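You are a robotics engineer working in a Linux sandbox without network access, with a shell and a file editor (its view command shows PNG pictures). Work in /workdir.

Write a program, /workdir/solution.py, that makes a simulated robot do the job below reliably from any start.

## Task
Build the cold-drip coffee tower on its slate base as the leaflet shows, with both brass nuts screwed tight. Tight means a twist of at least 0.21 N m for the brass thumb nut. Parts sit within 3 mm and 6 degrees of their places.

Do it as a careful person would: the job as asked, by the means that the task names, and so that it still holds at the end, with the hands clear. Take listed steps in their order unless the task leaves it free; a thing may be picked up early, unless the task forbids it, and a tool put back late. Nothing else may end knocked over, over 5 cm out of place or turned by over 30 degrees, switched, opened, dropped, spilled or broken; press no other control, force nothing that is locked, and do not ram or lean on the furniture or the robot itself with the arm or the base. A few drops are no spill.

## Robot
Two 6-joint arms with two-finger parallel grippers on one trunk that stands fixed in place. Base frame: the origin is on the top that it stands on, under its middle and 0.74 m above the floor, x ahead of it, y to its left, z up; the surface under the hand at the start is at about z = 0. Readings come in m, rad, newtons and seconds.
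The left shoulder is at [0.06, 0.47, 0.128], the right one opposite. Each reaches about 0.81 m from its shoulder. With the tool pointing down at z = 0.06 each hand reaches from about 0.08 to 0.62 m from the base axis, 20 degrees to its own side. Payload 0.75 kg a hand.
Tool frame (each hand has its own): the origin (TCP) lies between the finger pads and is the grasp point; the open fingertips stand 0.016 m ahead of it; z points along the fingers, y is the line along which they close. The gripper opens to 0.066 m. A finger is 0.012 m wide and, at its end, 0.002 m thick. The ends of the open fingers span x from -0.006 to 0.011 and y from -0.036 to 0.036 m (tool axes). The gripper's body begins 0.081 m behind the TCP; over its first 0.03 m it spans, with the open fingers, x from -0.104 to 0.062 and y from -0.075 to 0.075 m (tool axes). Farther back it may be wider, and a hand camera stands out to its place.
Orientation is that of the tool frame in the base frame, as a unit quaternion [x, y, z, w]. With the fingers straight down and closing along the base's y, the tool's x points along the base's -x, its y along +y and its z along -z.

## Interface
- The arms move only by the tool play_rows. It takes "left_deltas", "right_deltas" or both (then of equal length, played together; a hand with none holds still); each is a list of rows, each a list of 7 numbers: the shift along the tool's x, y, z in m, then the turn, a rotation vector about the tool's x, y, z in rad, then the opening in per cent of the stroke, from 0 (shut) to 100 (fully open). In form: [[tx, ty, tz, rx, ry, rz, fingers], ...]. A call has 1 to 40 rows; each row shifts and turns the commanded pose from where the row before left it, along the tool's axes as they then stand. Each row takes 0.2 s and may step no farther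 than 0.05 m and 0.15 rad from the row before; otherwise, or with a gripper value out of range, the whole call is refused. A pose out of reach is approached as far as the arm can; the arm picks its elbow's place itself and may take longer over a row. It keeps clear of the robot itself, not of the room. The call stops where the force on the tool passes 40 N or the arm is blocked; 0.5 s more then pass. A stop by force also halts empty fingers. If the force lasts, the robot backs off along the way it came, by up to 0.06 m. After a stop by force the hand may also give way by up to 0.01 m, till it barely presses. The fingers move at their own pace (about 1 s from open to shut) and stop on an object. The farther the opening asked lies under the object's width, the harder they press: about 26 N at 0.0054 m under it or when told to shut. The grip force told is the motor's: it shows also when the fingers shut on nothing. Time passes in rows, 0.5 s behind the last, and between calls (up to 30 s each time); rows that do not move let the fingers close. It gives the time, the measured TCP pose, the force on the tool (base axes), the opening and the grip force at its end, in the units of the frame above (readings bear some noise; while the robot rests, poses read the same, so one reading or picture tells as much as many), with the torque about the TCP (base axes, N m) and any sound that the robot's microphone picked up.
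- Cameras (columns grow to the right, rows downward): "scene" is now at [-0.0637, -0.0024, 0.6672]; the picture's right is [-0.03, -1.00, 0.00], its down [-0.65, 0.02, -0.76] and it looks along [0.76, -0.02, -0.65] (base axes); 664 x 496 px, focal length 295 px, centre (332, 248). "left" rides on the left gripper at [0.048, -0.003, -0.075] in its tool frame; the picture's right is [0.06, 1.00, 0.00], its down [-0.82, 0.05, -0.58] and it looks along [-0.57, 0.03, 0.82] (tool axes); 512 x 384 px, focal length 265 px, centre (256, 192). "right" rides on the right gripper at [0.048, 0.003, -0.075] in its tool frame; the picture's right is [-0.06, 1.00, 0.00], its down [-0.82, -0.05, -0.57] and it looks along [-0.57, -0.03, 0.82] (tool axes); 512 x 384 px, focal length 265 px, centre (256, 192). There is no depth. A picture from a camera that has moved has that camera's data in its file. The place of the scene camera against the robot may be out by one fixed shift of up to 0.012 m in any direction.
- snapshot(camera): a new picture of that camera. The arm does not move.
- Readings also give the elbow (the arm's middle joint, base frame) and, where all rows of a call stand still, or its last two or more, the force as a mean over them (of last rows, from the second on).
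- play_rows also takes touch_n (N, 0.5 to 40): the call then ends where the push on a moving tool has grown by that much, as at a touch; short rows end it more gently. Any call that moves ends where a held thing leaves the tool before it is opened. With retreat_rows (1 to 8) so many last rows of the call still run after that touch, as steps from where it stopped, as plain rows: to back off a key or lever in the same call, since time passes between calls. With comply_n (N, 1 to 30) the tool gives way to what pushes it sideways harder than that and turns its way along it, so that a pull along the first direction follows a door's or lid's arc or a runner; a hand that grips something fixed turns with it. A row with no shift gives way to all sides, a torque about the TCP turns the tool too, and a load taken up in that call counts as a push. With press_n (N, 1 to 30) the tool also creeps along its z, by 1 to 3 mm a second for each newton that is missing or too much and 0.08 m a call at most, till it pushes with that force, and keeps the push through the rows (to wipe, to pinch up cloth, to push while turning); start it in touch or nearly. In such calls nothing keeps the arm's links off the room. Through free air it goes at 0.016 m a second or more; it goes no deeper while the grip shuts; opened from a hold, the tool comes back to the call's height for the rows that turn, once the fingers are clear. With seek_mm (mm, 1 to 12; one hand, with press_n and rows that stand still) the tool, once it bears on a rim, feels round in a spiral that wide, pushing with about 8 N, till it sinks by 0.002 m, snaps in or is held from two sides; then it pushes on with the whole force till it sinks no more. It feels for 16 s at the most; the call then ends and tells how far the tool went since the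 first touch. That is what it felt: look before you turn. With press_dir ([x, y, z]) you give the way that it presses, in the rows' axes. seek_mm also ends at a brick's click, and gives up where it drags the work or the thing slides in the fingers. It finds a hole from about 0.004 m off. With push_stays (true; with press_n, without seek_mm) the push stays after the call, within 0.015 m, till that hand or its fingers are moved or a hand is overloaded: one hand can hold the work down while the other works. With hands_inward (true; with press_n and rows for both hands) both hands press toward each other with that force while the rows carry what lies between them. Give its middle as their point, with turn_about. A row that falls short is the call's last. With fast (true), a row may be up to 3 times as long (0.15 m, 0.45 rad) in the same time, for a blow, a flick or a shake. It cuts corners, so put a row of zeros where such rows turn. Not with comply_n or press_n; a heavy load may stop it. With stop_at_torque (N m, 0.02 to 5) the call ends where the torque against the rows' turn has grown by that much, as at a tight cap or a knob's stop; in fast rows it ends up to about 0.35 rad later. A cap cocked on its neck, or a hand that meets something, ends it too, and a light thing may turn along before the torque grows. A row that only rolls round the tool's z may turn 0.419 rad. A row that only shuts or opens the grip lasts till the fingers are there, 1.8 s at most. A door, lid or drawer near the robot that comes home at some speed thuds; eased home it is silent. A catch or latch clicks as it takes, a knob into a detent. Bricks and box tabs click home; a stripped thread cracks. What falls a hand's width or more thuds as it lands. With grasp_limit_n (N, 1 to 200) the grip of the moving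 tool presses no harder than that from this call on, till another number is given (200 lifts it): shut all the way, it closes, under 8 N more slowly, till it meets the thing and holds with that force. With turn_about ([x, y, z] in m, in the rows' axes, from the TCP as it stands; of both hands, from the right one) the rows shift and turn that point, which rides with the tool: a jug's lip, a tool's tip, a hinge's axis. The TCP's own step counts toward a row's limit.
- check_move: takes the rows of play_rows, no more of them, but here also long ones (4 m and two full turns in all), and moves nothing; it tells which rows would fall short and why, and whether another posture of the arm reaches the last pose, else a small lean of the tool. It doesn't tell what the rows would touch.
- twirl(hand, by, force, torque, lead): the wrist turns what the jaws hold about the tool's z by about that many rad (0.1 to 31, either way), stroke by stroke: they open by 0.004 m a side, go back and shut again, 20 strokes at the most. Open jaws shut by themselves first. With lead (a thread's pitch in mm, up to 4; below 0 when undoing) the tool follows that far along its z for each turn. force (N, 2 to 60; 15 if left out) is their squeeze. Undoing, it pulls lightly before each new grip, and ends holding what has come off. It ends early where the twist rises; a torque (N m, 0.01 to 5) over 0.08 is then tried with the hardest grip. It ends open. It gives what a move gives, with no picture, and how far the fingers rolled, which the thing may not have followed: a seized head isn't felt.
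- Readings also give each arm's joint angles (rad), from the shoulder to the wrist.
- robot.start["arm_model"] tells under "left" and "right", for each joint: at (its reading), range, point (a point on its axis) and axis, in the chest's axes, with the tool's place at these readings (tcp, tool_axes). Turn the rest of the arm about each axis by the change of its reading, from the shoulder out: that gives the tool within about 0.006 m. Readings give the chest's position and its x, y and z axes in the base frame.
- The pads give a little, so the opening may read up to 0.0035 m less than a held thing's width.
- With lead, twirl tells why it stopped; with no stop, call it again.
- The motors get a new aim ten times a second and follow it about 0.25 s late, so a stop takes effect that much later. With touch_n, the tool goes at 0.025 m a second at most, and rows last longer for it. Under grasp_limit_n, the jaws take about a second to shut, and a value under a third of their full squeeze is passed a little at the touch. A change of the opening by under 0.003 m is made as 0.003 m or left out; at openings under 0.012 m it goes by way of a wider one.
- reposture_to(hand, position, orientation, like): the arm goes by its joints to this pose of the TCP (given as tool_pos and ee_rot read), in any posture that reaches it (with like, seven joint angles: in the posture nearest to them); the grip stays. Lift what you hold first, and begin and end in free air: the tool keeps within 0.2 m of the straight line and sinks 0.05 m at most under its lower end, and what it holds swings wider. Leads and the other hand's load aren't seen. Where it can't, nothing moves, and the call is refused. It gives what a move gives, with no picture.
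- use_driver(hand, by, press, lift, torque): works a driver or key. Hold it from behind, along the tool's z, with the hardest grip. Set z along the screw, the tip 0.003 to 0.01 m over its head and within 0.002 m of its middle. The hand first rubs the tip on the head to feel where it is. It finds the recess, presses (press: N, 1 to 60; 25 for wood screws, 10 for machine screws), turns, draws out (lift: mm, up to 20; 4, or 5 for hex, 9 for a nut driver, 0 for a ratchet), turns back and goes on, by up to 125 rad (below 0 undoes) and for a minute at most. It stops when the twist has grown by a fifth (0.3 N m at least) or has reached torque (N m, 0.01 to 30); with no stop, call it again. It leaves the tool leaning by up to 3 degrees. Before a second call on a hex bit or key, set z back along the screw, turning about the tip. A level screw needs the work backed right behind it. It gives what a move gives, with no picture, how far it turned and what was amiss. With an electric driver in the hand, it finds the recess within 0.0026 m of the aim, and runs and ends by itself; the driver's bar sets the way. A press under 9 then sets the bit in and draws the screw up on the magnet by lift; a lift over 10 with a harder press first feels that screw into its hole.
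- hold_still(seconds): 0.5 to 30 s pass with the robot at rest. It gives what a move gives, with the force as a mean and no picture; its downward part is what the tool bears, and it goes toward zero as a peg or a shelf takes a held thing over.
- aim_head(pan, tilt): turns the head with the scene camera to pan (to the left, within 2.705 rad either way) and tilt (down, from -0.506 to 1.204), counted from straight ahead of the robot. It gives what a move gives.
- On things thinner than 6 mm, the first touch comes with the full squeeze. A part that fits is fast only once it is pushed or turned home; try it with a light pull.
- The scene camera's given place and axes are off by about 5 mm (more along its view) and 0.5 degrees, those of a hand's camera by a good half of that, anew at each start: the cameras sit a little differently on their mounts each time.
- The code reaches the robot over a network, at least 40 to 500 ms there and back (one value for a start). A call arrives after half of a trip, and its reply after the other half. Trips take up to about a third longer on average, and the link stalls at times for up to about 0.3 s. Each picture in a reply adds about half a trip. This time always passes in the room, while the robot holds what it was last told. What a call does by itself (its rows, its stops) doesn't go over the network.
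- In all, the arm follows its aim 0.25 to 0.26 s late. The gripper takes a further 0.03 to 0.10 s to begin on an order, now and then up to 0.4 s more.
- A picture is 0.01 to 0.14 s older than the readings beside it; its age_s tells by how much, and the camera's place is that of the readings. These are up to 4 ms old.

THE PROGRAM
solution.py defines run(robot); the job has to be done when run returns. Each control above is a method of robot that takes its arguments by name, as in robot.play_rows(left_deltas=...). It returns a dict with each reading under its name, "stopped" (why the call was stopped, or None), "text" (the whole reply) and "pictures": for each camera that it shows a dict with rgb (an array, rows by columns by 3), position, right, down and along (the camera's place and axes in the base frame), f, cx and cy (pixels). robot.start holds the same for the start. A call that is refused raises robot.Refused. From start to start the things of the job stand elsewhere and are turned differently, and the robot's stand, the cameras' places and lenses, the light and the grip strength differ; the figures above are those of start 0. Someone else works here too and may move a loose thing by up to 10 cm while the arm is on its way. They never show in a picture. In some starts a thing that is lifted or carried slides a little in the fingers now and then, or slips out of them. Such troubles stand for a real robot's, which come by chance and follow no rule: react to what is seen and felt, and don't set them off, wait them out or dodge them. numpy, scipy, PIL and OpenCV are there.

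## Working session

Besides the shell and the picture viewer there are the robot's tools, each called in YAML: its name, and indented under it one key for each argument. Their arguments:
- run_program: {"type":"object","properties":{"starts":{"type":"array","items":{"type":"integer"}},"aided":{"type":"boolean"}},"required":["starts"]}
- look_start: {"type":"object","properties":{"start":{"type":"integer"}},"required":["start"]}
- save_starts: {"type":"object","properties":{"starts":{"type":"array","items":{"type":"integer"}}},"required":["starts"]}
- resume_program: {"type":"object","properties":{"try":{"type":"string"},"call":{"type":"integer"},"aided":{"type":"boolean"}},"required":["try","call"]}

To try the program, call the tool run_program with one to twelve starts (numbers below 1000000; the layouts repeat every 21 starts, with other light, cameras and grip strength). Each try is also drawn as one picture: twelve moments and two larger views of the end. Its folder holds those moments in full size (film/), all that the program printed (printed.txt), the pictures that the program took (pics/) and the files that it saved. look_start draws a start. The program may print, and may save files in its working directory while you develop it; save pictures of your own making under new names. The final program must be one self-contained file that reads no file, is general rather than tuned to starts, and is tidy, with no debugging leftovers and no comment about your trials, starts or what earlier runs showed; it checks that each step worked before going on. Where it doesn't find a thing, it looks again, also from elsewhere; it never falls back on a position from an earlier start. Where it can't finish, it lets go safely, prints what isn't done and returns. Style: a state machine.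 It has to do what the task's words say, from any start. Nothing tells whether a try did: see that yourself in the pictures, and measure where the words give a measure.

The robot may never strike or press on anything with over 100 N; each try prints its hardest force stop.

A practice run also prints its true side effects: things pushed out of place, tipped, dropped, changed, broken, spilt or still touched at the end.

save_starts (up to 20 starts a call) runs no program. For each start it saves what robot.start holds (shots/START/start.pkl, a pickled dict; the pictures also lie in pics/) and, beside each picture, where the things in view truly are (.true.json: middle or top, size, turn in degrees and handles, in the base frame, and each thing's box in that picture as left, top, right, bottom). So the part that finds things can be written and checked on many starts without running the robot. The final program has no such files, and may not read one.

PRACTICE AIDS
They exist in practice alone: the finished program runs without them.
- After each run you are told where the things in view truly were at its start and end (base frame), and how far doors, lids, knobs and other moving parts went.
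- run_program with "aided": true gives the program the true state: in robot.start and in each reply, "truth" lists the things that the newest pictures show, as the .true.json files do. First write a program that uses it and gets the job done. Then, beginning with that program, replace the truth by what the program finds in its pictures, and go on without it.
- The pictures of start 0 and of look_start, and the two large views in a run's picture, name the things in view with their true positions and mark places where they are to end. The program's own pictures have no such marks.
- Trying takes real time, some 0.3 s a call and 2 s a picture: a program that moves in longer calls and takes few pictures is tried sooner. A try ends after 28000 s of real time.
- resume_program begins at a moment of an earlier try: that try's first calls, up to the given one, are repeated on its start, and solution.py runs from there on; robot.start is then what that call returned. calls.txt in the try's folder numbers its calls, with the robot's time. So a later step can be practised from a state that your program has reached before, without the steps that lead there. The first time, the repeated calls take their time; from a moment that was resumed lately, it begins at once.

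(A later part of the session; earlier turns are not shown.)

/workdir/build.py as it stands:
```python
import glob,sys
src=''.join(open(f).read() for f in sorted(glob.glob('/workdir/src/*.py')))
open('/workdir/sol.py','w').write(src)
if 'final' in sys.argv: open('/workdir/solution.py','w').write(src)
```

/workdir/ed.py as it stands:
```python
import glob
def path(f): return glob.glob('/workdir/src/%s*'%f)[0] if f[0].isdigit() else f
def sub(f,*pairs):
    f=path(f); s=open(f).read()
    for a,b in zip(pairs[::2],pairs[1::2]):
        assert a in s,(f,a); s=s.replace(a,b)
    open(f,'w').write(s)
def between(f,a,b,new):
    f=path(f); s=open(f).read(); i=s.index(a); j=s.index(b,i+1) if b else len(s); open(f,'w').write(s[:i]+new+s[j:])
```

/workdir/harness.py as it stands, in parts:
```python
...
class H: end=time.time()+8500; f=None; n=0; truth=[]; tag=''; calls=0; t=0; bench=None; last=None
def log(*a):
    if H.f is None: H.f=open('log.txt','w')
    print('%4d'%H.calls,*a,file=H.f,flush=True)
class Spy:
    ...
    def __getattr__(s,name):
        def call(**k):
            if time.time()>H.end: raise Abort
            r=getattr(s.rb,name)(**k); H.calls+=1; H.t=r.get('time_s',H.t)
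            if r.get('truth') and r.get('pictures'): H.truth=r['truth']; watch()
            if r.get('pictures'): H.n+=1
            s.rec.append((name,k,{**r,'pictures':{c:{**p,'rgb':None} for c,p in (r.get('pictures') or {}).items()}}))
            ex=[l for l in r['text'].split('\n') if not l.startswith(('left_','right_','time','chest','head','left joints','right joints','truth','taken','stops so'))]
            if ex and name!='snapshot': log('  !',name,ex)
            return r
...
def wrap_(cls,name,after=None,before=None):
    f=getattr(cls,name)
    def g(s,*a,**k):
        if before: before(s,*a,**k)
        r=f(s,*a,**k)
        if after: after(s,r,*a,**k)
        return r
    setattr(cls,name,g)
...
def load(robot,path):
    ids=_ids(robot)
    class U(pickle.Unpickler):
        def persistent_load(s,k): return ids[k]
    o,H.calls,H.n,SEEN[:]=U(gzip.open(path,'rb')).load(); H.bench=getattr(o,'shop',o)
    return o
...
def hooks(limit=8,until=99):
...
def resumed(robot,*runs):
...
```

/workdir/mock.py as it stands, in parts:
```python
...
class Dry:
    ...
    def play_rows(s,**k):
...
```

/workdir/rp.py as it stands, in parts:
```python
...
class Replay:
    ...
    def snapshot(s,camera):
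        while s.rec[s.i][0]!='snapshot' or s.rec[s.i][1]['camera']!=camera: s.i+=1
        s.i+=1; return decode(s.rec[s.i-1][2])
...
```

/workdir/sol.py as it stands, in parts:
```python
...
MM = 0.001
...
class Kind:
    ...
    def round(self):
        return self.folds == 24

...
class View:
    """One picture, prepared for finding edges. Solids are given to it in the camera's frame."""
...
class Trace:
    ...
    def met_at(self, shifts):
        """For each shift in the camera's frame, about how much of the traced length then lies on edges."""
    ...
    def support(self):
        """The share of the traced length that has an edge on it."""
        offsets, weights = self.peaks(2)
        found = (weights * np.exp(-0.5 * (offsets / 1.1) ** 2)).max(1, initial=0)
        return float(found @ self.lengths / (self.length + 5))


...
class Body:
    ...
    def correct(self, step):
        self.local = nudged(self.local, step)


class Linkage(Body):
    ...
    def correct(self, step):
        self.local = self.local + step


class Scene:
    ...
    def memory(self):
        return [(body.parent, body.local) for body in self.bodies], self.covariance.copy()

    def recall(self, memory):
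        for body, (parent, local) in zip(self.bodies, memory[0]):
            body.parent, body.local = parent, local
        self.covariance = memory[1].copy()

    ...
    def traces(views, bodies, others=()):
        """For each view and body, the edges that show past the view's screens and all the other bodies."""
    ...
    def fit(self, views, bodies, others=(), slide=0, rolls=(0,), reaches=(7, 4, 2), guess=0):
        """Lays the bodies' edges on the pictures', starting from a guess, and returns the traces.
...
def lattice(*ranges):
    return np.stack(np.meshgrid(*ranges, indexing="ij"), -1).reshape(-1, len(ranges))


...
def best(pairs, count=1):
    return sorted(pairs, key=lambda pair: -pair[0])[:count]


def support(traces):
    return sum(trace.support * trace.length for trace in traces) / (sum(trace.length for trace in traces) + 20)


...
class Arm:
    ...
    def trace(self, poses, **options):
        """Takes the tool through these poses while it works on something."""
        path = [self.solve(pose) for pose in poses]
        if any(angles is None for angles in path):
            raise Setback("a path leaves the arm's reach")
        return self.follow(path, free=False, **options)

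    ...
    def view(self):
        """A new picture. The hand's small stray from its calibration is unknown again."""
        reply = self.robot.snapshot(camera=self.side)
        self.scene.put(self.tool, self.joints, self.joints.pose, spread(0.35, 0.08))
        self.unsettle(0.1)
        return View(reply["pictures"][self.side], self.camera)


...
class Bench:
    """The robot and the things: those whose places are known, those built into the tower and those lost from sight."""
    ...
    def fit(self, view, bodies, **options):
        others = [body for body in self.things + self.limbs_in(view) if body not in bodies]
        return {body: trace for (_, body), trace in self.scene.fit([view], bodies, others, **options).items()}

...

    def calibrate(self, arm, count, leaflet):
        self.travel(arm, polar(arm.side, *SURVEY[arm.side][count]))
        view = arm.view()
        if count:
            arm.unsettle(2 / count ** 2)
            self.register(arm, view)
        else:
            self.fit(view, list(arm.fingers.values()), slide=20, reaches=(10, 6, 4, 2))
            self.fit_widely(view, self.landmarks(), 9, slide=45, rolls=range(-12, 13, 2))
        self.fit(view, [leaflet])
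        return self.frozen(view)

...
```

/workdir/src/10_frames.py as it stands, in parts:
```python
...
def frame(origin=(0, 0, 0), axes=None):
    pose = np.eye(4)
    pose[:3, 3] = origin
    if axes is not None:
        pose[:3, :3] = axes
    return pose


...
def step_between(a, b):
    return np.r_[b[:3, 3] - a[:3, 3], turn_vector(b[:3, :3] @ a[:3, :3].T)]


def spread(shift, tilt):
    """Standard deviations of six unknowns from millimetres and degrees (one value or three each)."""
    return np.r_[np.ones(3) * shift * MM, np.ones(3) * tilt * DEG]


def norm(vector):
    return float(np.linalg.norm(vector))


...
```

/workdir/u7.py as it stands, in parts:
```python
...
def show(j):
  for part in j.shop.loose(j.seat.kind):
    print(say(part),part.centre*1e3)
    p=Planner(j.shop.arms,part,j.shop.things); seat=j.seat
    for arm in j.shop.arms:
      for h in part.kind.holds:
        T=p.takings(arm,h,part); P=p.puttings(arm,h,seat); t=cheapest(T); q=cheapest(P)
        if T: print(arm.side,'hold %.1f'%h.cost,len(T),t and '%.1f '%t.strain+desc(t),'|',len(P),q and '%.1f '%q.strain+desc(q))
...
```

```bash
cd /workdir && export OMP_NUM_THREADS=1 && cp -r src /tmp/src_ctx11 && python3 - <<'E'
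from ed import *
sub('50','''            self.fit(view, list(arm.fingers.values()), slide=20, reaches=(10, 6, 4, 2))
''','''            self.find_mount(arm, [view, View(self.robot.start["pictures"][arm.side], arm.camera)])
''','''    def calibrate(self''','''    def find_mount(self, arm, views):
        """Finds where a hand's camera sits from how its open fingers show."""
        fingers, shifts = list(arm.fingers.values()), lattice(*[np.arange(-14, 15) * MM] * 3)
        met = sum(trace.met_at(shifts) for trace in self.scene.traces(views, fingers).values())
        before, outcomes = self.scene.memory(), []
        for _ in range(20):
            shift = shifts[met.argmax()]
            met[np.linalg.norm(shifts - shift, axis=1) < 3 * MM] = 0
            self.scene.recall(before)
            arm.camera.local = arm.camera.local @ frame(-shift)
            outcomes.append((support(self.scene.fit(views, fingers).values()), self.scene.memory()))
        self.scene.recall(best(outcomes)[0][1])

    def calibrate(self''')
E
cat > fg.py <<'E'
# finger fit robustness on first survey pictures
from rp import *
import harness,json
harness.overlay=lambda *a:None; harness.log=lambda *a:None
os.chdir('/tmp/rp'); O=[]; b0=sol.best
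def bb(p,c=1): O[:]=p; return b0(p,c)
sol.best=bb
for d in sorted(glob.glob('/workdir/runs/03[457]_*')):
  run,s=int(d[14:17]),int(d[23:]); rb=Replay(run,s); print(run,s,end=' ')
  for side in (0,1):
    out=[]; t0=time.time()
    for k in range(3):
        rb.i=0; b=Bench(rb); H.bench=b; arm=b.arms[side]; m0=arm.camera.local.copy()
        if k: arm.camera.correct(np.random.default_rng(k+s).standard_normal(6)*spread(3,0))
        b.find_mount(arm,[arm.view(),View(rb.start['pictures'][arm.side],arm.camera)]); i=b.scene.bodies.index(arm.camera)
        if not k: d=step_between(m0,arm.camera.local)/spread(1,1); m1=arm.camera.local.copy()
        sec=max([a for a,m in O if norm(step_between(m[0][i][1],arm.camera.local)[:3])>.001],default=0)
        out.append('%.2f>%.2f/%.1f'%(b0(O)[0][0],sec,1e3*norm(step_between(m1,arm.camera.local)[:3])) if not k else '%.1f'%(1e3*norm(step_between(m1,arm.camera.local)[:3])))
    print(arm.side[0],*out,end=' ')
  print('%.1fs'%((time.time()-t0)/3))
E
python3 build.py && python3 fg.py
```

```text
34 23 l 0.91>0.85/0.0 0.0 0.0 r 0.90>0.81/0.0 0.0 0.0 0.5s
34 25 l 0.91>0.78/0.0 0.0 0.0 r 0.93>0.83/0.0 0.1 0.1 0.6s
34 27 l 0.94>0.81/0.0 0.1 0.0 r 0.88>0.81/0.0 0.0 0.0 0.5s
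34 28 l 0.93>0.85/0.0 0.0 0.0 r 0.93>0.85/0.0 0.0 0.0 0.6s
34 29 l 0.93>0.82/0.0 0.0 0.0 r 0.94>0.84/0.0 0.0 0.0 0.5s
34 43 l 0.92>0.85/0.0 0.0 0.0 r 0.94>0.86/0.0 0.0 0.0 0.5s
34 45 l 0.93>0.80/0.0 0.0 0.0 r 0.93>0.84/0.0 0.0 0.0 0.5s
34 56 l 0.93>0.85/0.0 0.0 0.0 r 0.91>0.82/0.0 0.0 0.0 0.5s
34 60 l 0.93>0.85/0.0 0.0 0.0 r 0.94>0.85/0.0 0.0 0.1 0.5s
35 30 l 0.92>0.82/0.0 0.0 0.0 r 0.92>0.84/0.0 0.0 0.0 0.5s
35 32 l 0.92>0.78/0.0 0.0 0.0 r 0.94>0.84/0.0 0.0 0.1 0.6s
35 34 l 0.93>0.84/0.0 0.0 0.0 r 0.94>0.83/0.0 0.0 0.0 0.6s
35 36 l 0.94>0.84/0.0 0.0 0.1 r 0.94>0.84/0.0 0.0 0.0 0.6s
35 37 l 0.91>0.82/0.0 0.0 0.0 r 0.94>0.84/0.0 0.0 0.0 0.6s
35 38 l 0.93>0.83/0.0 0.0 0.0 r 0.93>0.81/0.0 0.0 0.1 0.6s
35 40 l 0.92>0.81/0.0 0.0 0.0 r 0.91>0.84/0.0 0.0 0.0 0.6s
35 42 l 0.93>0.83/0.0 0.0 0.1 r 0.93>0.84/0.0 0.0 0.0 0.6s
35 49 l 0.91>0.84/0.0 0.1 0.0 r 0.93>0.84/0.0 0.0 0.0 0.6s
35 54 l 0.92>0.83/0.0 0.0 0.0 r 0.94>0.83/0.0 0.0 0.0 0.5s
37 52 l 0.94>0.83/0.0 0.0 0.0 r 0.94>0.72/0.0 0.0 0.0 0.6s
37 57 l 0.92>0.67/0.0 0.0 0.0 r 0.94>0.83/0.0 0.0 0.0 0.5s
37 64 l 0.93>0.86/0.0 0.0 0.0 r 0.94>0.85/0.0 0.0 0.0 0.6s
37 66 l 0.94>0.85/0.0 0.0 0.0 r 0.94>0.83/0.0 0.1 0.0 0.6s
```

```bash
cd /workdir && cat > solution.py <<'E'
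import sys; sys.path.insert(0,'/workdir')
import ed
def run(robot):
    def show(s):
        r=robot.snapshot(camera='scene'); t=r['truth']; t=t['things'] if isinstance(t,dict) else t
        print([(x['name'][-6:],x['centre'],x.get('tilt'),x.get('yaw')) for x in t if x['name'][-6:] in('carafe','r base','mb nut') and x['centre'][1]<0],s.get('right_force'),s.get('right_gripper_width'),[l for l in s['text'].split('\n') if 'sound' in l or 'hear' in l])
    robot.snapshot(camera='right')
    for k in range(3):
        show(robot.play_rows(right_deltas=[[0]*7]*3))
        robot.snapshot(camera='right')
        robot.play_rows(right_deltas=[[0]*6+[60]]*3)
E
```

```text
(no output)
```

resume_program:
  try: "036_start64"
  call: 633
  aided: true

```text
start 64: the program ran to its end; ended at 2022 s after 13 calls; force stops 0; side effects: none; picture: runs/053_start64/film.png
truly, at the start (base frame, m): slate tower base middle [0.509, -0.001, 0.013], turned -63.0 degrees; cherry post middle [0.541, -0.436, 0.026], turned 104.0 degrees; cherry post middle [0.529, -0.387, 0.026], turned 104.0 degrees; wide tower shelf middle [0.519, -0.317, 0.021], turned -166.0 degrees; narrow tower shelf middle [0.499, -0.24, 0.021], turned -166.0 degrees; amber glass carafe middle [0.413, 0.163, 0.04], turned -106.0 degrees; china funnel middle [0.66, -0.005, 0.015], turned 147.0 degrees; glass brewing beaker middle [0.437, 0.266, 0.032], turned 92.0 degrees; steel coffee sieve middle [0.527, 0.269, 0.029], turned 92.0 degrees; drip spreader middle [0.616, 0.174, 0.022], turned 92.0 degrees; brass dripper middle [0.524, 0.367, 0.031], turned 92.0 degrees; blue water globe middle [0.432, 0.39, 0.042], turned -73.0 degrees; cherry globe stopper middle [0.609, 0.37, 0.022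], turned 92.0 degrees; brass thumb nut middle [0.613, 0.242, 0.017], turned 92.0 degrees; brass thumb nut middle [0.6, 0.292, 0.017], turned 55.0 degrees; coffee tower leaflet middle [0.217, -0.026, 0.133], turned 92.0 degrees
truly, at the end (base frame, m): slate tower base middle [0.461, -0.063, 0.013], turned 4.0 degrees; cherry post middle [0.526, -0.058, 0.119], turned 2.0 degrees; cherry post middle [0.396, -0.068, 0.119], turned 2.0 degrees; wide tower shelf middle [0.461, -0.063, 0.132], turned -176.0 degrees; narrow tower shelf middle [0.461, -0.062, 0.212], turned -176.0 degrees; amber glass carafe middle [0.46, -0.062, 0.052], turned -120.0 degrees; china funnel middle [0.46, -0.062, 0.083], turned 92.0 degrees; glass brewing beaker middle [0.461, -0.063, 0.128], turned -39.0 degrees; steel coffee sieve middle [0.461, -0.063, 0.141], turned 109.0 degrees; drip spreader middle [0.461, -0.062, 0.166], turned 95.0 degrees; brass dripper middle [0.524, 0.367, 0.031], turned 92.0 degrees; blue water globe middle [0.432, 0.39, 0.042], turned -73.0 degrees; cherry globe stopper middle [0.609, 0.37, 0.022], turned 92.0 degrees; brass thumb nut middle [0.613, 0.242, 0.017], turned 92.0 degrees; brass thumb nut middle [0.526, -0.058, 0.227], turned 31.0 degrees; coffee tower leaflet middle [0.217, -0.026, 0.133], turned 92.0 degrees
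[('r base', [0.461, -0.063, 0.013], 0, 4.0), ('carafe', [0.46, -0.062, 0.052], 0, -120.0), ('mb nut', [0.526, -0.058, 0.227], 0, 31.0)] [-11.3, -5.1, -0.6] 0.0268 []
[('r base', [0.461, -0.063, 0.013], 0, 4.0), ('carafe', [0.46, -0.062, 0.052], 0, -120.0), ('mb nut', [0.526, -0.058, 0.227], 0, 31.0)] [0.8, -0.5, 1.7] 0.0268 []
[('r base', [0.461, -0.063, 0.013], 0, 4.0), ('carafe', [0.46, -0.062, 0.052], 0, -120.0), ('mb nut', [0.526, -0.058, 0.227], 0, 31.0)] [-9.6, -4.1, -0.1] 0.0268 []
```

```bash
cd /workdir && cat > jolt.py <<'E'
import glob,pickle,numpy as np,sys
for d in sorted(glob.glob('runs/'+sys.argv[1]+'_*')):
    try: st,rec=pickle.load(open(d+'/rec.pkl','rb'))
    except Exception: continue
    on=False; last={}; out=[]
    for i,(n,k,r) in enumerate(rec):
        on|='stop_at_torque' in k
        t=r.get('truth') if r.get('pictures') else None
        if not t: continue
        t=t['things'] if isinstance(t,dict) else t
        for x in t:
            nm=x['name'].split()[-1]
            if nm in('carafe','funnel','spreader','base') and 'centre' in x:
                v=np.r_[np.array(x['centre'])*1e3,x['yaw']]
                if on and nm in last and (np.abs(v-last[nm])>1.5).any(): out.append('%d %s %s'%(i,nm[:4],(v-last[nm]).round().astype(int)))
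                last[nm]=v
    if out: print(d[5:],*out)
E
python3 jolt.py '03[0-7]'
```

```text
031_start26 673 spre [ 3 -2  0 -1]
031_start31 497 spre [-1 -2  0  0] 712 spre [ 2  0  0 -1]
031_start35 673 spre [ 0 -3  0  5] 704 spre [0 3 0 2] 918 spre [ 2 -1  0 -1]
034_start23 760 cara [-1  0  0  5] 760 funn [0 0 0 4]
034_start27 929 spre [2 0 0 0]
034_start28 599 cara [ 0  0 -3  1] 599 funn [-5  2 -2  2] 623 spre [ 1  1  0 -5] 651 spre [-1 -4  0  0] 832 base [-2  4  0  3] 832 cara [-3  4  0  2] 832 funn [-2  4  0  3] 832 spre [-2  3  0  3] 971 spre [1 1 0 6]
034_start43 603 spre [-3  0  0 -1]
034_start45 716 cara [  0  -1   0 -17] 716 funn [-2 -1  0 16] 816 spre [0 2 0 1] 842 spre [-1  2  0  0]
035_start30 563 spre [-1  2  0  0] 592 spre [ 1 -2  0 -1]
035_start34 675 spre [-1 -2  0 -6] 700 spre [0 6 0 0] 725 spre [-1 -4  0  1] 909 spre [-1  2  0  0] 941 spre [ 0 -2  0  0]
035_start37 706 spre [ 1  4  0 -1] 815 spre [-2  0  0  1] 839 spre [ 2  0  0 -1]
035_start38 647 spre [-2 -1  0  1] 674 spre [ 4  0  0 -1] 710 spre [0 1 0 2] 873 base [ 2 -6  0 -4] 873 cara [ 2 -5  0 -4] 873 funn [ 2 -6  0 -4] 873 spre [ 2 -7  0 -3]
035_start40 604 spre [ 0 -2  0  0]
035_start42 464 cara [-1 -1  3 -9] 464 funn [2 2 2 7] 556 spre [ 2 -1  0 -7] 587 spre [ 0 -2  0  8] 611 cara [ 0 -1 -3  1] 611 funn [-4 -4 -2  1] 807 spre [ 0 -3  0  0] 936 spre [1 4 0 0]
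035_start54 754 spre [-2  0  0  1] 776 spre [ 2  0  0 -1]
037_start52 643 spre [ 0 -2  0  0] 665 spre [-1  2  0 -1] 875 spre [  1   3   0 -25]
037_start66 692 spre [ 1 -2  0  0] 722 spre [ 2 -1  0  2] 749 spre [-3  2  0 -1] 769 spre [ 2 -1  0 -2]
```

```bash
cd /workdir && grep -H "===== SCREW" runs/035_start42/log.txt runs/034_start28/log.txt runs/037_start66/log.txt runs/035_start34/log.txt runs/034_start45/log.txt; cat > fin.py <<'E'
# final true offsets from the ideal places (base frame), worst per run
import glob,pickle,numpy as np,sys
Z={'carafe':52,'funnel':83,'beaker':128,'sieve':141,'spreader':166,'dripper':210,'globe':254,'stopper':294.5}
for d in sorted(glob.glob('runs/'+sys.argv[1]+'_*')):
    try: st,rec=pickle.load(open(d+'/rec.pkl','rb'))
    except Exception: continue
    last={}
    for i,(n,k,r) in enumerate(rec):
        t=r.get('truth') if r.get('pictures') else None
        if not t: continue
        for x in t['things'] if isinstance(t,dict) else t:
            if 'centre' in x: last[x['name'].split()[-1]]=np.array(x['centre'])*1e3,x.get('tilt')
    print(d[5:],*['%s %.1f/%d'%(k[:4],np.linalg.norm(last[k][0]-np.r_[last['base'][0][:2],z]),last[k][1]) for k,z in Z.items()])
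E
python3 fin.py '03[457]'
```

```text
runs/035_start42/log.txt: 397 ===== SCREW nut pic 86 t 1172 cpu 200
runs/035_start42/log.txt: 642 ===== SCREW nut pic 103 t 1925 cpu 207
runs/035_start42/log.txt: 806 ===== SCREW nut pic 111 t 2480 cpu 211
runs/034_start28/log.txt: 444 ===== SCREW nut pic 103 t 1277 cpu 223
runs/034_start28/log.txt: 698 ===== SCREW nut pic 122 t 2033 cpu 231
runs/034_start28/log.txt: 831 ===== SCREW nut pic 129 t 2500 cpu 233
runs/037_start66/log.txt: 494 ===== SCREW nut pic 104 t 1433 cpu 203
runs/037_start66/log.txt: 796 ===== SCREW nut pic 125 t 2287 cpu 211
runs/035_start34/log.txt: 488 ===== SCREW nut pic 105 t 1443 cpu 227
runs/035_start34/log.txt: 748 ===== SCREW nut pic 124 t 2200 cpu 235
runs/034_start45/log.txt: 600 ===== SCREW nut pic 128 t 1640 cpu 211
runs/034_start45/log.txt: 917 ===== SCREW nut pic 150 t 2526 cpu 220
034_start23 cara 0.0/0 funn 0.0/0 beak 1.4/0 siev 2.2/0 spre 2.2/0 drip 0.0/0 glob 1.0/0 stop 1.5/0
034_start25 cara 1.4/0 funn 1.0/0 beak 2.2/0 siev 2.2/0 spre 2.8/0 drip 1.0/0 glob 0.0/0 stop 1.1/1
034_start27 cara 1.0/0 funn 1.4/0 beak 0.0/0 siev 1.0/0 spre 1.4/0 drip 1.7/0 glob 3.0/0 stop 3.2/1
034_start28 cara 0.0/0 funn 0.0/0 beak 1.4/0 siev 1.4/0 spre 2.2/0 drip 0.0/0 glob 1.0/0 stop 1.1/0
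034_start29 cara 1.0/0 funn 1.4/0 beak 1.0/0 siev 0.0/0 spre 1.0/0 drip 0.0/0 glob 1.0/0 stop 0.5/1
034_start43 cara 0.0/0 funn 1.0/0 beak 1.4/0 siev 1.4/0 spre 1.4/0 drip 1.4/0 glob 1.7/0 stop 1.1/1
034_start45 cara 1.0/0 funn 0.0/0 beak 1.0/0 siev 1.4/0 spre 1.4/0 drip 1.0/0 glob 1.0/0 stop 1.1/0
034_start56 cara 1.0/0 funn 1.0/0 beak 1.0/0 siev 1.0/0 spre 1.0/0 drip 0.0/0 glob 1.0/0 stop 1.5/0
034_start60 cara 0.0/0 funn 0.0/0 beak 1.0/0 siev 1.0/0 spre 1.4/0 drip 1.0/0 glob 2.0/0 stop 2.3/0
035_start30 cara 1.4/0 funn 1.4/0 beak 1.4/0 siev 1.0/0 spre 1.0/0 drip 0.0/0 glob 0.0/0 stop 1.1/1
035_start32 cara 1.0/0 funn 2.0/0 beak 0.0/0 siev 1.0/0 spre 0.0/0 drip 1.0/0 glob 1.0/0 stop 1.5/1
035_start34 cara 0.0/0 funn 1.4/0 beak 0.0/0 siev 0.0/0 spre 1.0/0 drip 1.4/0 glob 1.4/0 stop 1.5/3
035_start36 cara 1.0/0 funn 2.2/0 beak 0.0/0 siev 1.0/0 spre 0.0/0 drip 1.0/0 glob 1.4/0 stop 2.1/2
035_start37 cara 0.0/0 funn 1.4/0 beak 0.0/0 siev 1.4/0 spre 1.4/0 drip 1.4/0 glob 1.0/0 stop 1.1/0
035_start38 cara 1.0/0 funn 1.0/0 beak 0.0/0 siev 1.0/0 spre 1.0/0 drip 1.0/0 glob 0.0/0 stop 0.5/0
035_start40 cara 1.4/0 funn 2.2/0 beak 1.0/0 siev 1.0/0 spre 2.2/0 drip 1.0/0 glob 1.4/0 stop 1.5/1
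035_start42 cara 1.4/0 funn 0.0/0 beak 1.0/0 siev 1.0/0 spre 2.0/0 drip 1.4/0 glob 1.4/0 stop 1.5/1
035_start49 cara 0.0/0 funn 1.0/0 beak 0.0/0 siev 0.0/0 spre 0.0/0 drip 1.0/0 glob 0.0/0 stop 0.5/0
035_start54 cara 0.0/0 funn 0.0/0 beak 1.0/0 siev 1.0/0 spre 2.0/0 drip 1.0/0 glob 1.0/0 stop 1.5/0
037_start52 cara 1.0/0 funn 1.0/0 beak 1.0/0 siev 1.4/0 spre 2.2/0 drip 0.0/0 glob 1.4/0 stop 1.1/0
037_start57 cara 175.1/6 funn 205.0/0 beak 318.5/0 siev 328.7/0 spre 304.9/0 drip 440.2/0 glob 502.1/68 stop 510.4/0
037_start64 cara 1.4/0 funn 209.9/0 beak 302.7/0 siev 316.7/0 spre 286.5/0 drip 430.9/0 glob 462.5/3 stop 498.0/0
037_start66 cara 0.0/0 funn 0.0/0 beak 0.0/0 siev 1.4/0 spre 1.4/0 drip 1.4/0 glob 1.7/0 stop 1.5/2
```

```bash
cd /workdir && cat > j1.py <<'E'
import sys; sys.path.insert(0,'/workdir')
from harness import *
import inspect
LAST={}
def peek(robot,what):
    r=robot.rb.snapshot(camera='scene'); t=r['truth']; t=t['things'] if isinstance(t,dict) else t; out=[]
    for x in t:
        nm=x['name'].split()[-1]
        if nm in('carafe','funnel','spreader','base','beaker','sieve') and 'centre' in x:
            v=np.r_[np.array(x['centre'])*1e3,x['yaw'],x['tilt']]
            if nm in LAST and np.abs(v-LAST[nm]).sum()>1.5-(nm=='base'): out.append('%s%s'%(nm[:4],(v-LAST[nm]).round().astype(int)))
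            LAST[nm]=v
    log('PEEK',what,*out)
@guarded
def run(robot):
    hooks(12,10); j=resumed(robot,RUN); H.bench=j.shop
    wrap_(Arm,'command',lambda s,r,*a,**k:peek(robot,'/'.join([f.function for f in inspect.stack()[2:9] if f.function not in('g','follow','trace','<listcomp>','screw_home','screw','run')][:3])))
    j.run()
RUN=35
E
cp j1.py solution.py
```

```text
(no output)
```

resume_program:
  try: "035_start42"
  call: 397
  aided: true

```text
start 42: the program ran to its end; ended at 1870 s after 380 calls; force stops 0; side effects: none; picture: runs/054_start42/film.png
truly, at the start (base frame, m): slate tower base middle [0.469, -0.029, 0.013], turned 146.0 degrees; cherry post middle [0.479, -0.411, 0.026], turned 93.0 degrees; cherry post middle [0.477, -0.361, 0.026], turned 93.0 degrees; wide tower shelf middle [0.48, -0.291, 0.021], turned -177.0 degrees; narrow tower shelf middle [0.475, -0.211, 0.021], turned -177.0 degrees; amber glass carafe middle [0.41, 0.149, 0.04], turned 92.0 degrees; china funnel middle [0.5, 0.151, 0.024], turned 92.0 degrees; glass brewing beaker middle [0.407, 0.247, 0.032], turned 92.0 degrees; steel coffee sieve middle [0.497, 0.249, 0.029], turned 92.0 degrees; drip spreader middle [0.624, 0.136, 0.021], turned 25.0 degrees; brass dripper middle [0.494, 0.347, 0.031], turned 92.0 degrees; blue water globe middle [0.384, 0.379, 0.042], turned -147.0 degrees; cherry globe stopper middle [0.579, 0.35, 0.022], turned 92.0 degrees; brass thumb nut middle [0.583, 0.222, 0.017], turned 92.0 degrees; brass thumb nut middle [0.581, 0.282, 0.017], turned 92.0 degrees; coffee tower leaflet middle [0.197, -0.036, 0.133], turned 86.0 degrees
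truly, at the end (base frame, m): slate tower base middle [0.421, -0.059, 0.013], turned 170.0 degrees; cherry post middle [0.358, -0.047, 0.119], turned -10.0 degrees; cherry post middle [0.485, -0.07, 0.119], turned -12.0 degrees; wide tower shelf middle [0.422, -0.058, 0.132], turned 170.0 degrees; narrow tower shelf middle [0.422, -0.058, 0.212], turned 170.0 degrees; amber glass carafe middle [0.421, -0.059, 0.052], turned 92.0 degrees; china funnel middle [0.421, -0.059, 0.083], turned -24.0 degrees; glass brewing beaker middle [0.422, -0.058, 0.128], turned -84.0 degrees; steel coffee sieve middle [0.421, -0.058, 0.141], turned 101.0 degrees; drip spreader middle [0.421, -0.057, 0.166], turned -1.0 degrees; brass dripper middle [0.494, 0.347, 0.031], turned 92.0 degrees; blue water globe middle [0.384, 0.379, 0.042], turned -147.0 degrees; cherry globe stopper middle [0.579, 0.35, 0.022], turned 92.0 degrees; brass thumb nut middle [0.583, 0.222, 0.017], turned 92.0 degrees; brass thumb nut middle [0.486, -0.07, 0.226], turned 107.0 degrees; coffee tower leaflet middle [0.197, -0.036, 0.133], turned 86.0 degrees
aborted
```

```bash
cd /workdir && grep -E "PEEK.*\[" runs/054_start42/log.txt | cut -c1-200; echo; sed -n '/^ 440 /,/^ 466 /p' runs/035_start42/log.txt | grep -v -E "^ *[0-9]+ fit" | cut -c1-150
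```

```text
 419 PEEK grip/take_hold/run_down beak[2 0 0 0 0] spre[2 0 0 0 0]
 442 PEEK grip/shut/take_hold beak[-1 -1  0  0  0] spre[-1 -1  0  0  0]
 443 PEEK swing/run_down beak[1 1 0 0 0] spre[1 1 0 0 0]
 444 PEEK relax/grip/take_hold spre[-1 -1  0  0  0]
 445 PEEK grip/take_hold/run_down spre[1 1 0 0 0]
 451 PEEK grip/take_hold/run_down spre[1 1 0 0 0]
 466 PEEK swing/run_down cara[-1 -1  0 -3  0] funn[-1 -2  0  0  0]
 483 PEEK grip/take_hold/run_down beak[ 0 -1  0 -1  0]
 508 PEEK grip/take_hold/run_down beak[ 1 -1  0  0  0]
 512 PEEK swing/run_down spre[1 1 0 0 0]
 513 PEEK grip/take_hold/tighten spre[-1 -1  0  0  0]
 517 PEEK swing/tighten spre[ 1  0  0 -1  0]
 518 PEEK grip/take_hold/tighten spre[-1  0  0  1  0]
 523 PEEK swing/tighten siev[ 0  1  0 -1  0] spre[1 1 0 0 0]
 524 PEEK swing/tighten siev[-1 -1  0  0  0] spre[-1 -2  0  0  0]
 531 PEEK swing/tighten beak[-1 -1  0  0  1] siev[ 0 -1  0  0  1] spre[ 0 -1  0  0  1]
 533 PEEK grip/take_hold/run_down beak[ 1  1  0  0 -1] siev[ 0  1  0  0 -1] spre[ 0  2  0  0 -1]
 537 PEEK swing/run_down beak[ 0 -2  0  2  0] siev[ 0 -2  0  2  0] spre[ 0 -2  1  2  0]
 538 PEEK grip/take_hold/tighten beak[ 1  2  0 -1  0] siev[ 0  2  0 -1  0] spre[ 0  2 -1 -1  0]
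 544 PEEK swing/tighten base[-1  0  0  0  0] beak[ 0  2  0 -2  0] siev[ 1  1  0 -1  0] spre[ 1  2  0 -2  0]
 545 PEEK swing/tighten beak[ 0 -2  0  1  0] siev[-1 -1  0  0  0] spre[-1 -2  0  1  0]
 552 PEEK swing/tighten spre[-1 -1  0  0  0]
 554 PEEK grip/take_hold/tighten beak[1 1 0 0 0]
 558 PEEK swing/tighten beak[0 1 0 0 1] siev[0 2 0 0 1] spre[0 2 0 0 1]
 559 PEEK swing/tighten beak[-1 -2  0  0  0] siev[ 0 -2  0  0  0] spre[-1 -3  0  0  0]
 560 PEEK relax/grip/take_hold beak[ 1  0  0  0 -1] spre[ 1  0  0  0 -1]
 568 PEEK grip/shut/take_hold beak[-1 -1  0  0  0]
 569 PEEK swing/run_down beak[ 1 -3  0  2  1] siev[ 0 -3  0  2  1] spre[ 0 -3  1  2  1]
 570 PEEK grip/take_hold/tighten beak[ 0  4  0 -2 -1] siev[ 0  3  0 -1 -1] spre[ 0  4 -1 -2 -1]
 575 PEEK swing/tighten siev[ 0  1  0 -1  0]
 581 PEEK swing/tighten beak[0 1 0 0 1] siev[ 1  2  0 -1  1] spre[0 1 0 0 1]
 582 PEEK swing/tighten beak[ 0 -1  0  0 -1] siev[-1 -2  0  0 -1] spre[ 0 -1  0  0 -1]

 441    nudge miss [ 1.2  0.1 -0.8  0.1 -0.  -0.1] z 237.6 F [-4.8 -3.  -1. ] lead [-2.1  7.   3.9  0.6 -5.6 -2.6]
 442    nudge miss [-0.3 -1.   0.   0.1 -0.   0. ] z 236.8 F [-10.9  -5.8  -4. ] lead [-2.1  3.4  7.9  0.4 -4.  -3. ]
 443 grip 0.0 -> 26.2 force 25.6
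 444    stroke 19 True Tz 0.15 w 26.2 F [-5.7 -8.8 -0.4] z 243.0
 446 grip 39.8 -> 39.4 force 0.1
 448    nudge miss [-0.7  0.4 -2.3 -0.3  0.3  0.4] z 238.7 F [-7.  -3.6 -3.2] lead [ 2.3  5.9  6.3 -0.4 -4.8 -3.6]
 449    nudge miss [-0.4  0.4  0.2 -0.2  0.3  0.1] z 236.2 F [4.5 1.8 3.2] lead [ 2.7  8.   1.7 -2.7 -0.5  3.4]
 450 grip 0.0 -> 26.9 force 25.9
 451    stroke 19 True Tz 0.16 w 26.9 F [-5.8 -9.7 -0.1] z 243.2
 452 grip 39.8 -> 40.0 force 0.1
 454    nudge miss [ 0.6 -0.9 -1.4  0.   0.1 -0. ] z 237.4 F [ 4.6  2.8 -1.1] lead [-3.  -6.6  3.2  1.9 -1.2 -2.5]
 455 grip 0.0 -> 26.9 force 26.8
 456    stroke 20 True Tz 0.04 w 26.9 F [-2.8 -3.3  1.6] z 244.4
 458 grip 39.8 -> 40.0 force 0.1
 461 grip 0.0 -> 26.9 force 26.7
 462    stroke 20 True Tz 0.15 w 26.9 F [-3.2 -5.2  1.4] z 244.3
 463 grip 39.8 -> 40.0 force 0.0
 465   TRUTH MOVED amber glass carafe ([0.422, -0.059, 0.052], 0) -> [0.421, -0.059, 0.055] 7
 465   TRUTH MOVED china funnel ([0.422, -0.057, 0.083], 0) -> [0.424, -0.055, 0.085] 7
 466 grip 0.0 -> 26.9 force 26.4
```

```bash
cd /workdir && cat src/25_things.py; cat mock.py; cat src/47_siting.py | head -60
```

```text
# ---------------------------------------------------------------- the hand and the things (mm)

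def finger(side):
    """One finger in the tool's frame with the jaws shut."""
    near_tip, far_tip, outer_tip = (8.3, 0, 15.8), (-1.5, 0, 15.9), (8.3, 1.55, 15.8)
    far_inner, near_outer = (-18.2, 4.67, -30), (15.3, 18, -20)
    corners = [near_tip, far_tip, outer_tip, (-1.5, 1.55, 15.9), far_inner, near_outer, (-14.4, 18, -20),
               (19, 5, -38), (19, 24, -38), (-26.9, 7, -55), (-26.9, 24, -55), (19, 7, -55), (19, 24, -55)]
    lines = [(near_tip, far_tip), (far_tip, far_inner), (outer_tip, near_outer)]
    flip = np.array([1, side, 1])
    return Solid([Block(corners * flip, lines * flip), box(*(((-22, 7, -75), (25, 25, -36)) * flip))], halo=1.2 * MM)


def shelf(boss, middle, ends):
    cap, neck = np.linspace(-np.pi / 2, np.pi / 2, 17), np.arcsin(16 / boss)
    bulge = np.linspace(neck, np.pi - neck, 19)
    half = np.vstack([np.column_stack([POST_X + 16 * np.cos(cap), 16 * np.sin(cap)]),
                      np.column_stack([np.cos(bulge), np.sin(bulge)]) * boss])
    holes = [Turned([(r, 0.3), (r, 9.7)], (x, 0)) for x, r in ((0, middle), (-POST_X, ends), (POST_X, ends))]
    return Solid([Slab(np.vstack([half, -half]), 0.3, 9.7)], holes)


def ring_seat(x, y, outer, top):
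    return Turned([(outer - 4, 8), (outer, 8), (outer, top), (outer - 4, top), (outer - 4, 8)], (x, y))


def turned(*profile):
    return Solid([Turned(profile)])


FINGERS = {side: finger(side) for side in (1, -1)}
GRIPPER = Solid([box((-25, -72, -100), (25, 72, -71)), box((-26, -26, -222), (26, 26, -100)),
                 box((-104, -23, -134), (-26, 23, -90)), box((38, -13, -92), (62, 13, -72))])

FOREARM_HULL = Solid([box((-42, -42, -40), (42, 42, 330))])

POST_X, BASE_TOP = 65.0, 26.3
BASE = Solid([Slab(rectangle(94.8, 59.7), 1.7, BASE_TOP), box((-75, -40, 0), (75, 40, 2))],
             [Turned([(28.7, 21), (28.7, BASE_TOP)])]
             + [Slab(rectangle(7.4, 7.4, (x, 0)), 6, BASE_TOP) for x in (-POST_X, POST_X)])
FRAME_BOARD = Solid([Slab(rectangle(139.6, 129.5), 0, 7.8)]
                    + [box((x - half, y - 4, 7.8), (x + half, y + 4, 15.6))
                       for half, x, y in ((72.5, 52, 42), (72.5, 52, -42), (40, -81, -5), (40, -81, -65))])
GLASS_BOARD = Solid([Slab(rectangle(139.6, 129.5), 0, 8)]
                    + [ring_seat(*seat) for seat in
                       ((-98, -5, 22, 28), (0, -5, 25.1, 40.8), (98, -5, 16.9, 37), (0, 85, 28.7, 40.7),
                        (98, 85, 14.1, 21.2), (-98, -90, 21.3, 16), (98, -90, 22, 14.6))])
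LEAFLET = Solid([Block([(x, y, z) for x in (-210, 210) for y, z in ((-97, 4), (-93, 0), (50, 261), (46, 265))],
                       [((-210, y, z), (210, y, z)) for y, z in ((46, 265), (-97, 4))]
                       + [((x, 46, 265), (x, -97, 4)) for x in (-210, 210)]),
                 Slab(rectangle(210, 93, (0, 4)), 0, 2),
                 Block([(x, y, z) for x in (-140, 140) for y, z in ((-90, 2), (85, 2), (50, 250))])])

POST = Solid([Slab(rectangle(6.9, 6.9), -18, 0), Slab(rectangle(9.95, 9.95), 0, 99.8),
              Turned([(7.4, 99.8), (7.4, 179.8), (3.6, 179.8), (3.6, 202), (2, 204)])])
WIDE_SHELF = shelf(33, 25.2, 8.6)
NARROW_SHELF = shelf(23, 13.2, 5)
CARAFE = turned((25.9, 0), (28, 2), (28, 41), (25.6, 48.5), (21.6, 55), (21.6, 62.7), (19.7, 62.7), (19.7, 4))
FUNNEL = turned((8, 0), (17, 12), (17, 15.3), (26.1, 15.3), (26.1, 29.6), (23.2, 29.6), (1.8, 8))
BEAKER = turned((20, 0), (23.5, 5.5), (23.5, 33), (28.8, 33), (28.8, 45.5), (21.7, 45.5), (21.7, 4))
SIEVE = turned((16.8, 0), (20.2, 5.1), (20.2, 30.7), (24.8, 30.7), (24.8, 39.7), (17.8, 39.7), (17.8, 4))
SPREADER = turned((14.4, 0), (16.5, 2.7), (16.5, 7.5), (22.1, 7.5), (22.1, 10), (7.4, 11.3), (7.4, 24))
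NUT = turned((4.5, 13), (4.5, 0), (9, 0), (9, 6), (14, 6), (14, 15), (13.3, 18))
DRIPPER = turned((1.8, 0), (3.3, 10.5), (9.3, 12.6), (12.1, 18), (12.1, 28.3), (17.7, 28.3), (17.7, 43.9),
                 (10.8, 43.9), (10.8, 30))
GLOBE = turned((7.3, 0), (9, 2.1), (9, 11.8), (20.3, 14.9), (27.3, 25.2), (28, 34.2), (28, 43.1), (26.7, 51.8),
               (20.4, 63), (20.4, 68), (17.9, 68), (2.2, 15))
STOPPER = turned((15, 0), (17.5, 3), (17.5, 7), (21.9, 7), (21.9, 10), (7.4, 11.7), (7.4, 24.3))


# logic dry run with mocked perception: python3 mock.py "[layouts]" [verbose]
import sys,time,traceback
import sol
from aid import *
np.set_printoptions(precision=2,suppress=True,linewidth=200)
V='v' in sys.argv
class Dry:
    class Refused(Exception): pass
    def __init__(s,st):
        s.start=st; s.r={k:v for k,v in st.items() if k!='pictures'}; s.r['text']=''; s.rows=s.calls=0; s.turned=0
        s.q={h:np.delete(s.r[h+'_joint angles'],2)*JOINT_SIGNS[h] for h in SHOULDERS}
    def play_rows(s,**k):
        s.calls+=1
        for i,h in enumerate(SHOULDERS):
            arm=s.job.shop.arms[i]
            for row in k.get(h+'_deltas',[]):
                assert norm(row[:3])<=.05 and norm(row[3:6])<=.15 and 0<=row[6]<=100; s.rows+=1
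                s.q[h]=joint_angles(link_frames(s.q[h])[-1]@frame(row[:3],turn(row[3:6]))); s.r[h+'_gripper_width']=max(row[6]*.00066,getattr(arm,'w',0)*(row[6]==0))
                if 'stop_at_torque' in k: s.turned+=norm(row[3:6])
            s.r[h+'_force']=[0,0,10]; s.r[h+'_wrist_torque']=[0,0,.17+.28*(s.turned>37 and 'stop_at_torque' in k)]
            s.r[h+'_joint angles']=np.insert(s.q[h]*JOINT_SIGNS[h],2,0); s.r[h+'_tool_pos']=link_frames(s.q[h])[-1][:3,3]+SHOULDERS[h]
        return {**s.r,'pictures':{},'stopped':'torque' if s.turned>38 and 'stop_at_torque' in k else None}
class T: support=.8; length=500
def out(*a): print(*a,end='\n' if V else ' ',flush=True)
def mock(s):
    def survey(b):
        b.things=[b.scene.add(Thing(KINDS[n],p),spread(1,1)) for n,p in pickle.load(open(f'worlds/{s}.pkl','rb'))]; b.base=b.things[1]
        for a in b.arms: b.park(a)
        if 'site' not in sys.argv: b.base.local=pickle.load(open('worlds/site%d.pkl'%s,'rb')); b.robot.job.sited=True
    Bench.survey=survey
Bench.spot=Bench.audit=lambda *a:None
Bench.fit=lambda b,view,bodies,**k:{x:T for x in bodies}
Arm.view=lambda a:None
Arm.lead=lambda s,a,c:np.random.randn(6)*.001
Workshop.slipped=lambda s,arm,v:arm.load.pose
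def shut(arm,thing,hold): arm.w=hold.width-.0008; arm.grip(0)
Workshop.shut=staticmethod(shut)
def lower(arm,goal,height,sink): arm.glide(goal,3*MM); return 0
Workshop.lower=staticmethod(lower)
def tow(pose,pts):
    pts=np.array(pts)*(1,1,0); end=np.sign(carry(inverse(pose),pts[0])[0]); axle=carry(pose,-end*PIVOT); c=[]
    for p in pts: c.append(frame(p,rot_z(heading(end*(p-axle))))@frame(-end*SOCKET)); axle=carry(c[-1],-end*PIVOT)
    return c
def recover_base(b):
    for a in b.arms: b.park(a)
    b.base.local=nudged(tow(b.base.pose,b.course)[-1],np.random.randn(6)*spread((3,3,0),(0,0,1.5))); b.lost.remove(b.base); b.things.append(b.base); out('leg')
Bench.recover_base=recover_base
def wrap_(cls,name,after=None,before=None):
    f=getattr(cls,name)
    def g(s,*a,**k):
        if before: before(s,*a,**k)
        r=f(s,*a,**k)
        if after: after(s,r,*a,**k)
        return r
    setattr(cls,name,g)
def bt(j):
    w=j.way; out('%s%s:%s%.1f'%(w.part.kind.name[:3],'' if isinstance(w.place,Seat) else '>REST',w.taking.arm.side[0],w.cost),*([desc(w.taking),w.place.centre] if V else []))
wrap_(Job,'take',before=bt); wrap_(Workshop,'drag',before=lambda s,v,c:setattr(s,'course',c))
if 'look' in sys.argv: wrap_(Bench,'post_lookout',lambda s,r,a,p:out('[%s]'%(r and '%.1f %.1f %d'%(unit(r.camera.pose[:3,3]-p)@a.pose[:3,1],unit(r.camera.pose[:3,3]-p)[2],1e3*s.room(r).gaps(r.angles).min()))))
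if V: wrap_(Workshop,'put',before=lambda s,p,v:out('     put',desc(v)))
wrap_(Spanner,'screw_home',before=lambda s:setattr(s.shop.robot,'turned',0))
_bs=sol.best_stroke
def bs(*a):
    r=_bs(*a)
    if a[0][0].robot.job.sited: out('(%s%d)'%(r[1] and r[1].arm.side[0],r[0]/DEG))
    return r
sol.best_stroke=bs
sol.print=lambda m:'in place.' in m or out('<'+m[:70]+'>')
if __name__=='__main__':
  for s in eval(sys.argv[1]):
    mock(s); rb=Dry(pickle.load(open(f'shots/{s}/start.pkl','rb'))); rb.job=j=Job(rb); t=time.time(); out(s)
    try: j.run()
    except Exception: traceback.print_exc()
    print('base',j.shop.base.pose[:2,3],round(j.shop.base.yaw/DEG),'sim %ds cpu %ds'%(rb.rows*.2+rb.calls*.8,time.time()-t),flush=True)
# ---------------------------------------------------------------- where to build: both arms must reach the tower's top

AT_SITE = 10 * MM
SOCKET, PIVOT = np.array([(POST_X, 0, 0), (125, 0, 0)]) * MM


def apart(pose, site):
    """How far a socket of the base lies from its place at a site."""
    return min(max(norm(carry(pose, end * SOCKET) - carry(site, flip * end * SOCKET)) for end in (1, -1))
               for flip in (1, -1))


def towed(pose, end, goal):
    """The base's poses while it is drawn by the socket at one end, in an arc, till that end lies as at the goal.

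    The base follows like a trailer with its axle at the other end's pivot.
    """
    hitch, target = carry(pose, end * SOCKET), carry(goal, end * SOCKET)
    for _ in range(3):
        axle, course = carry(pose, -end * PIVOT), []
        first = heading(hitch - axle), norm(hitch - axle)
        last = first[0] + wrap(heading(target - axle) - first[0]), norm(target - axle)
        arc = np.linspace(first, last, int(norm(target - hitch) / (4 * MM)) + 2)
        for point in [axle + compass(angle) * radius for angle, radius in arc]:
            course.append(frame(point, rot_z(heading(end * (point - axle)))) @ frame(-end * SOCKET))
            axle = carry(course[-1], -end * PIVOT)
        target = target + 0.8 * (carry(goal, end * PIVOT) - carry(course[-1], end * PIVOT))
    return course


class Siting:
    """Weighs sites for the base, and finds how to walk it there end by end."""
    ROUNDS = (((0, 1, 4, 8), 14), ((9, 10), 8), ((2, 3), 8))  # the steps to weigh, and how many sites to keep then

    def __init__(self, arms, others):
        self.arms, self.others = arms, others
        points = np.vstack([carry(thing.pose, thing.solid.skin(8 * MM)) for thing in others])
        self.kerbs = points[(points[:, 2] < 30 * MM) & (np.abs(points[:, 1]) < 0.35)]
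        self.planners, left = [], list(others)
        for step in STEPS:
            part = next((thing for thing in left if thing.kind is step.kind), None)
            left = [thing for thing in left if thing is not part]
            self.planners.append(part and Planner(arms, part, left))
        self.sites = []
        for x, yaw in product((0.41, 0.43, 0.45, 0.47, 0.5), (12, 20, 30, 60, 68, 76, 85)):
            row = [frame((x, y, 0), rot_z(yaw * DEG)) for y in np.arange(-0.15, 0.16, 0.015)]
            site = max(row, key=lambda site: min(self.gap(site), 25 * MM) - 0.15 * abs(site[1, 3]))
            self.sites += [(0.0, site)] * int(self.gap(site) > 8 * MM)
        for numbers, kept in self.ROUNDS:
            self.sites = best([(worth + self.worth(site, numbers), site) for worth, site in self.sites], kept)

    def gap(self, site):
        return BASE.distance(carry(inverse(site), self.kerbs)).min()

    def worth(self, site, numbers):
        """The less, the harder these steps would be at a site."""
        tower, cost = [Thing(KINDS["base"], site)] + [Thing(step.kind, site @ step.home) for step in STEPS], 0.0
        for number in numbers:
            planner, part, built = self.planners[number], tower[number + 1], tower[:number + 1]
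            if part.kind.name == "nut":
```

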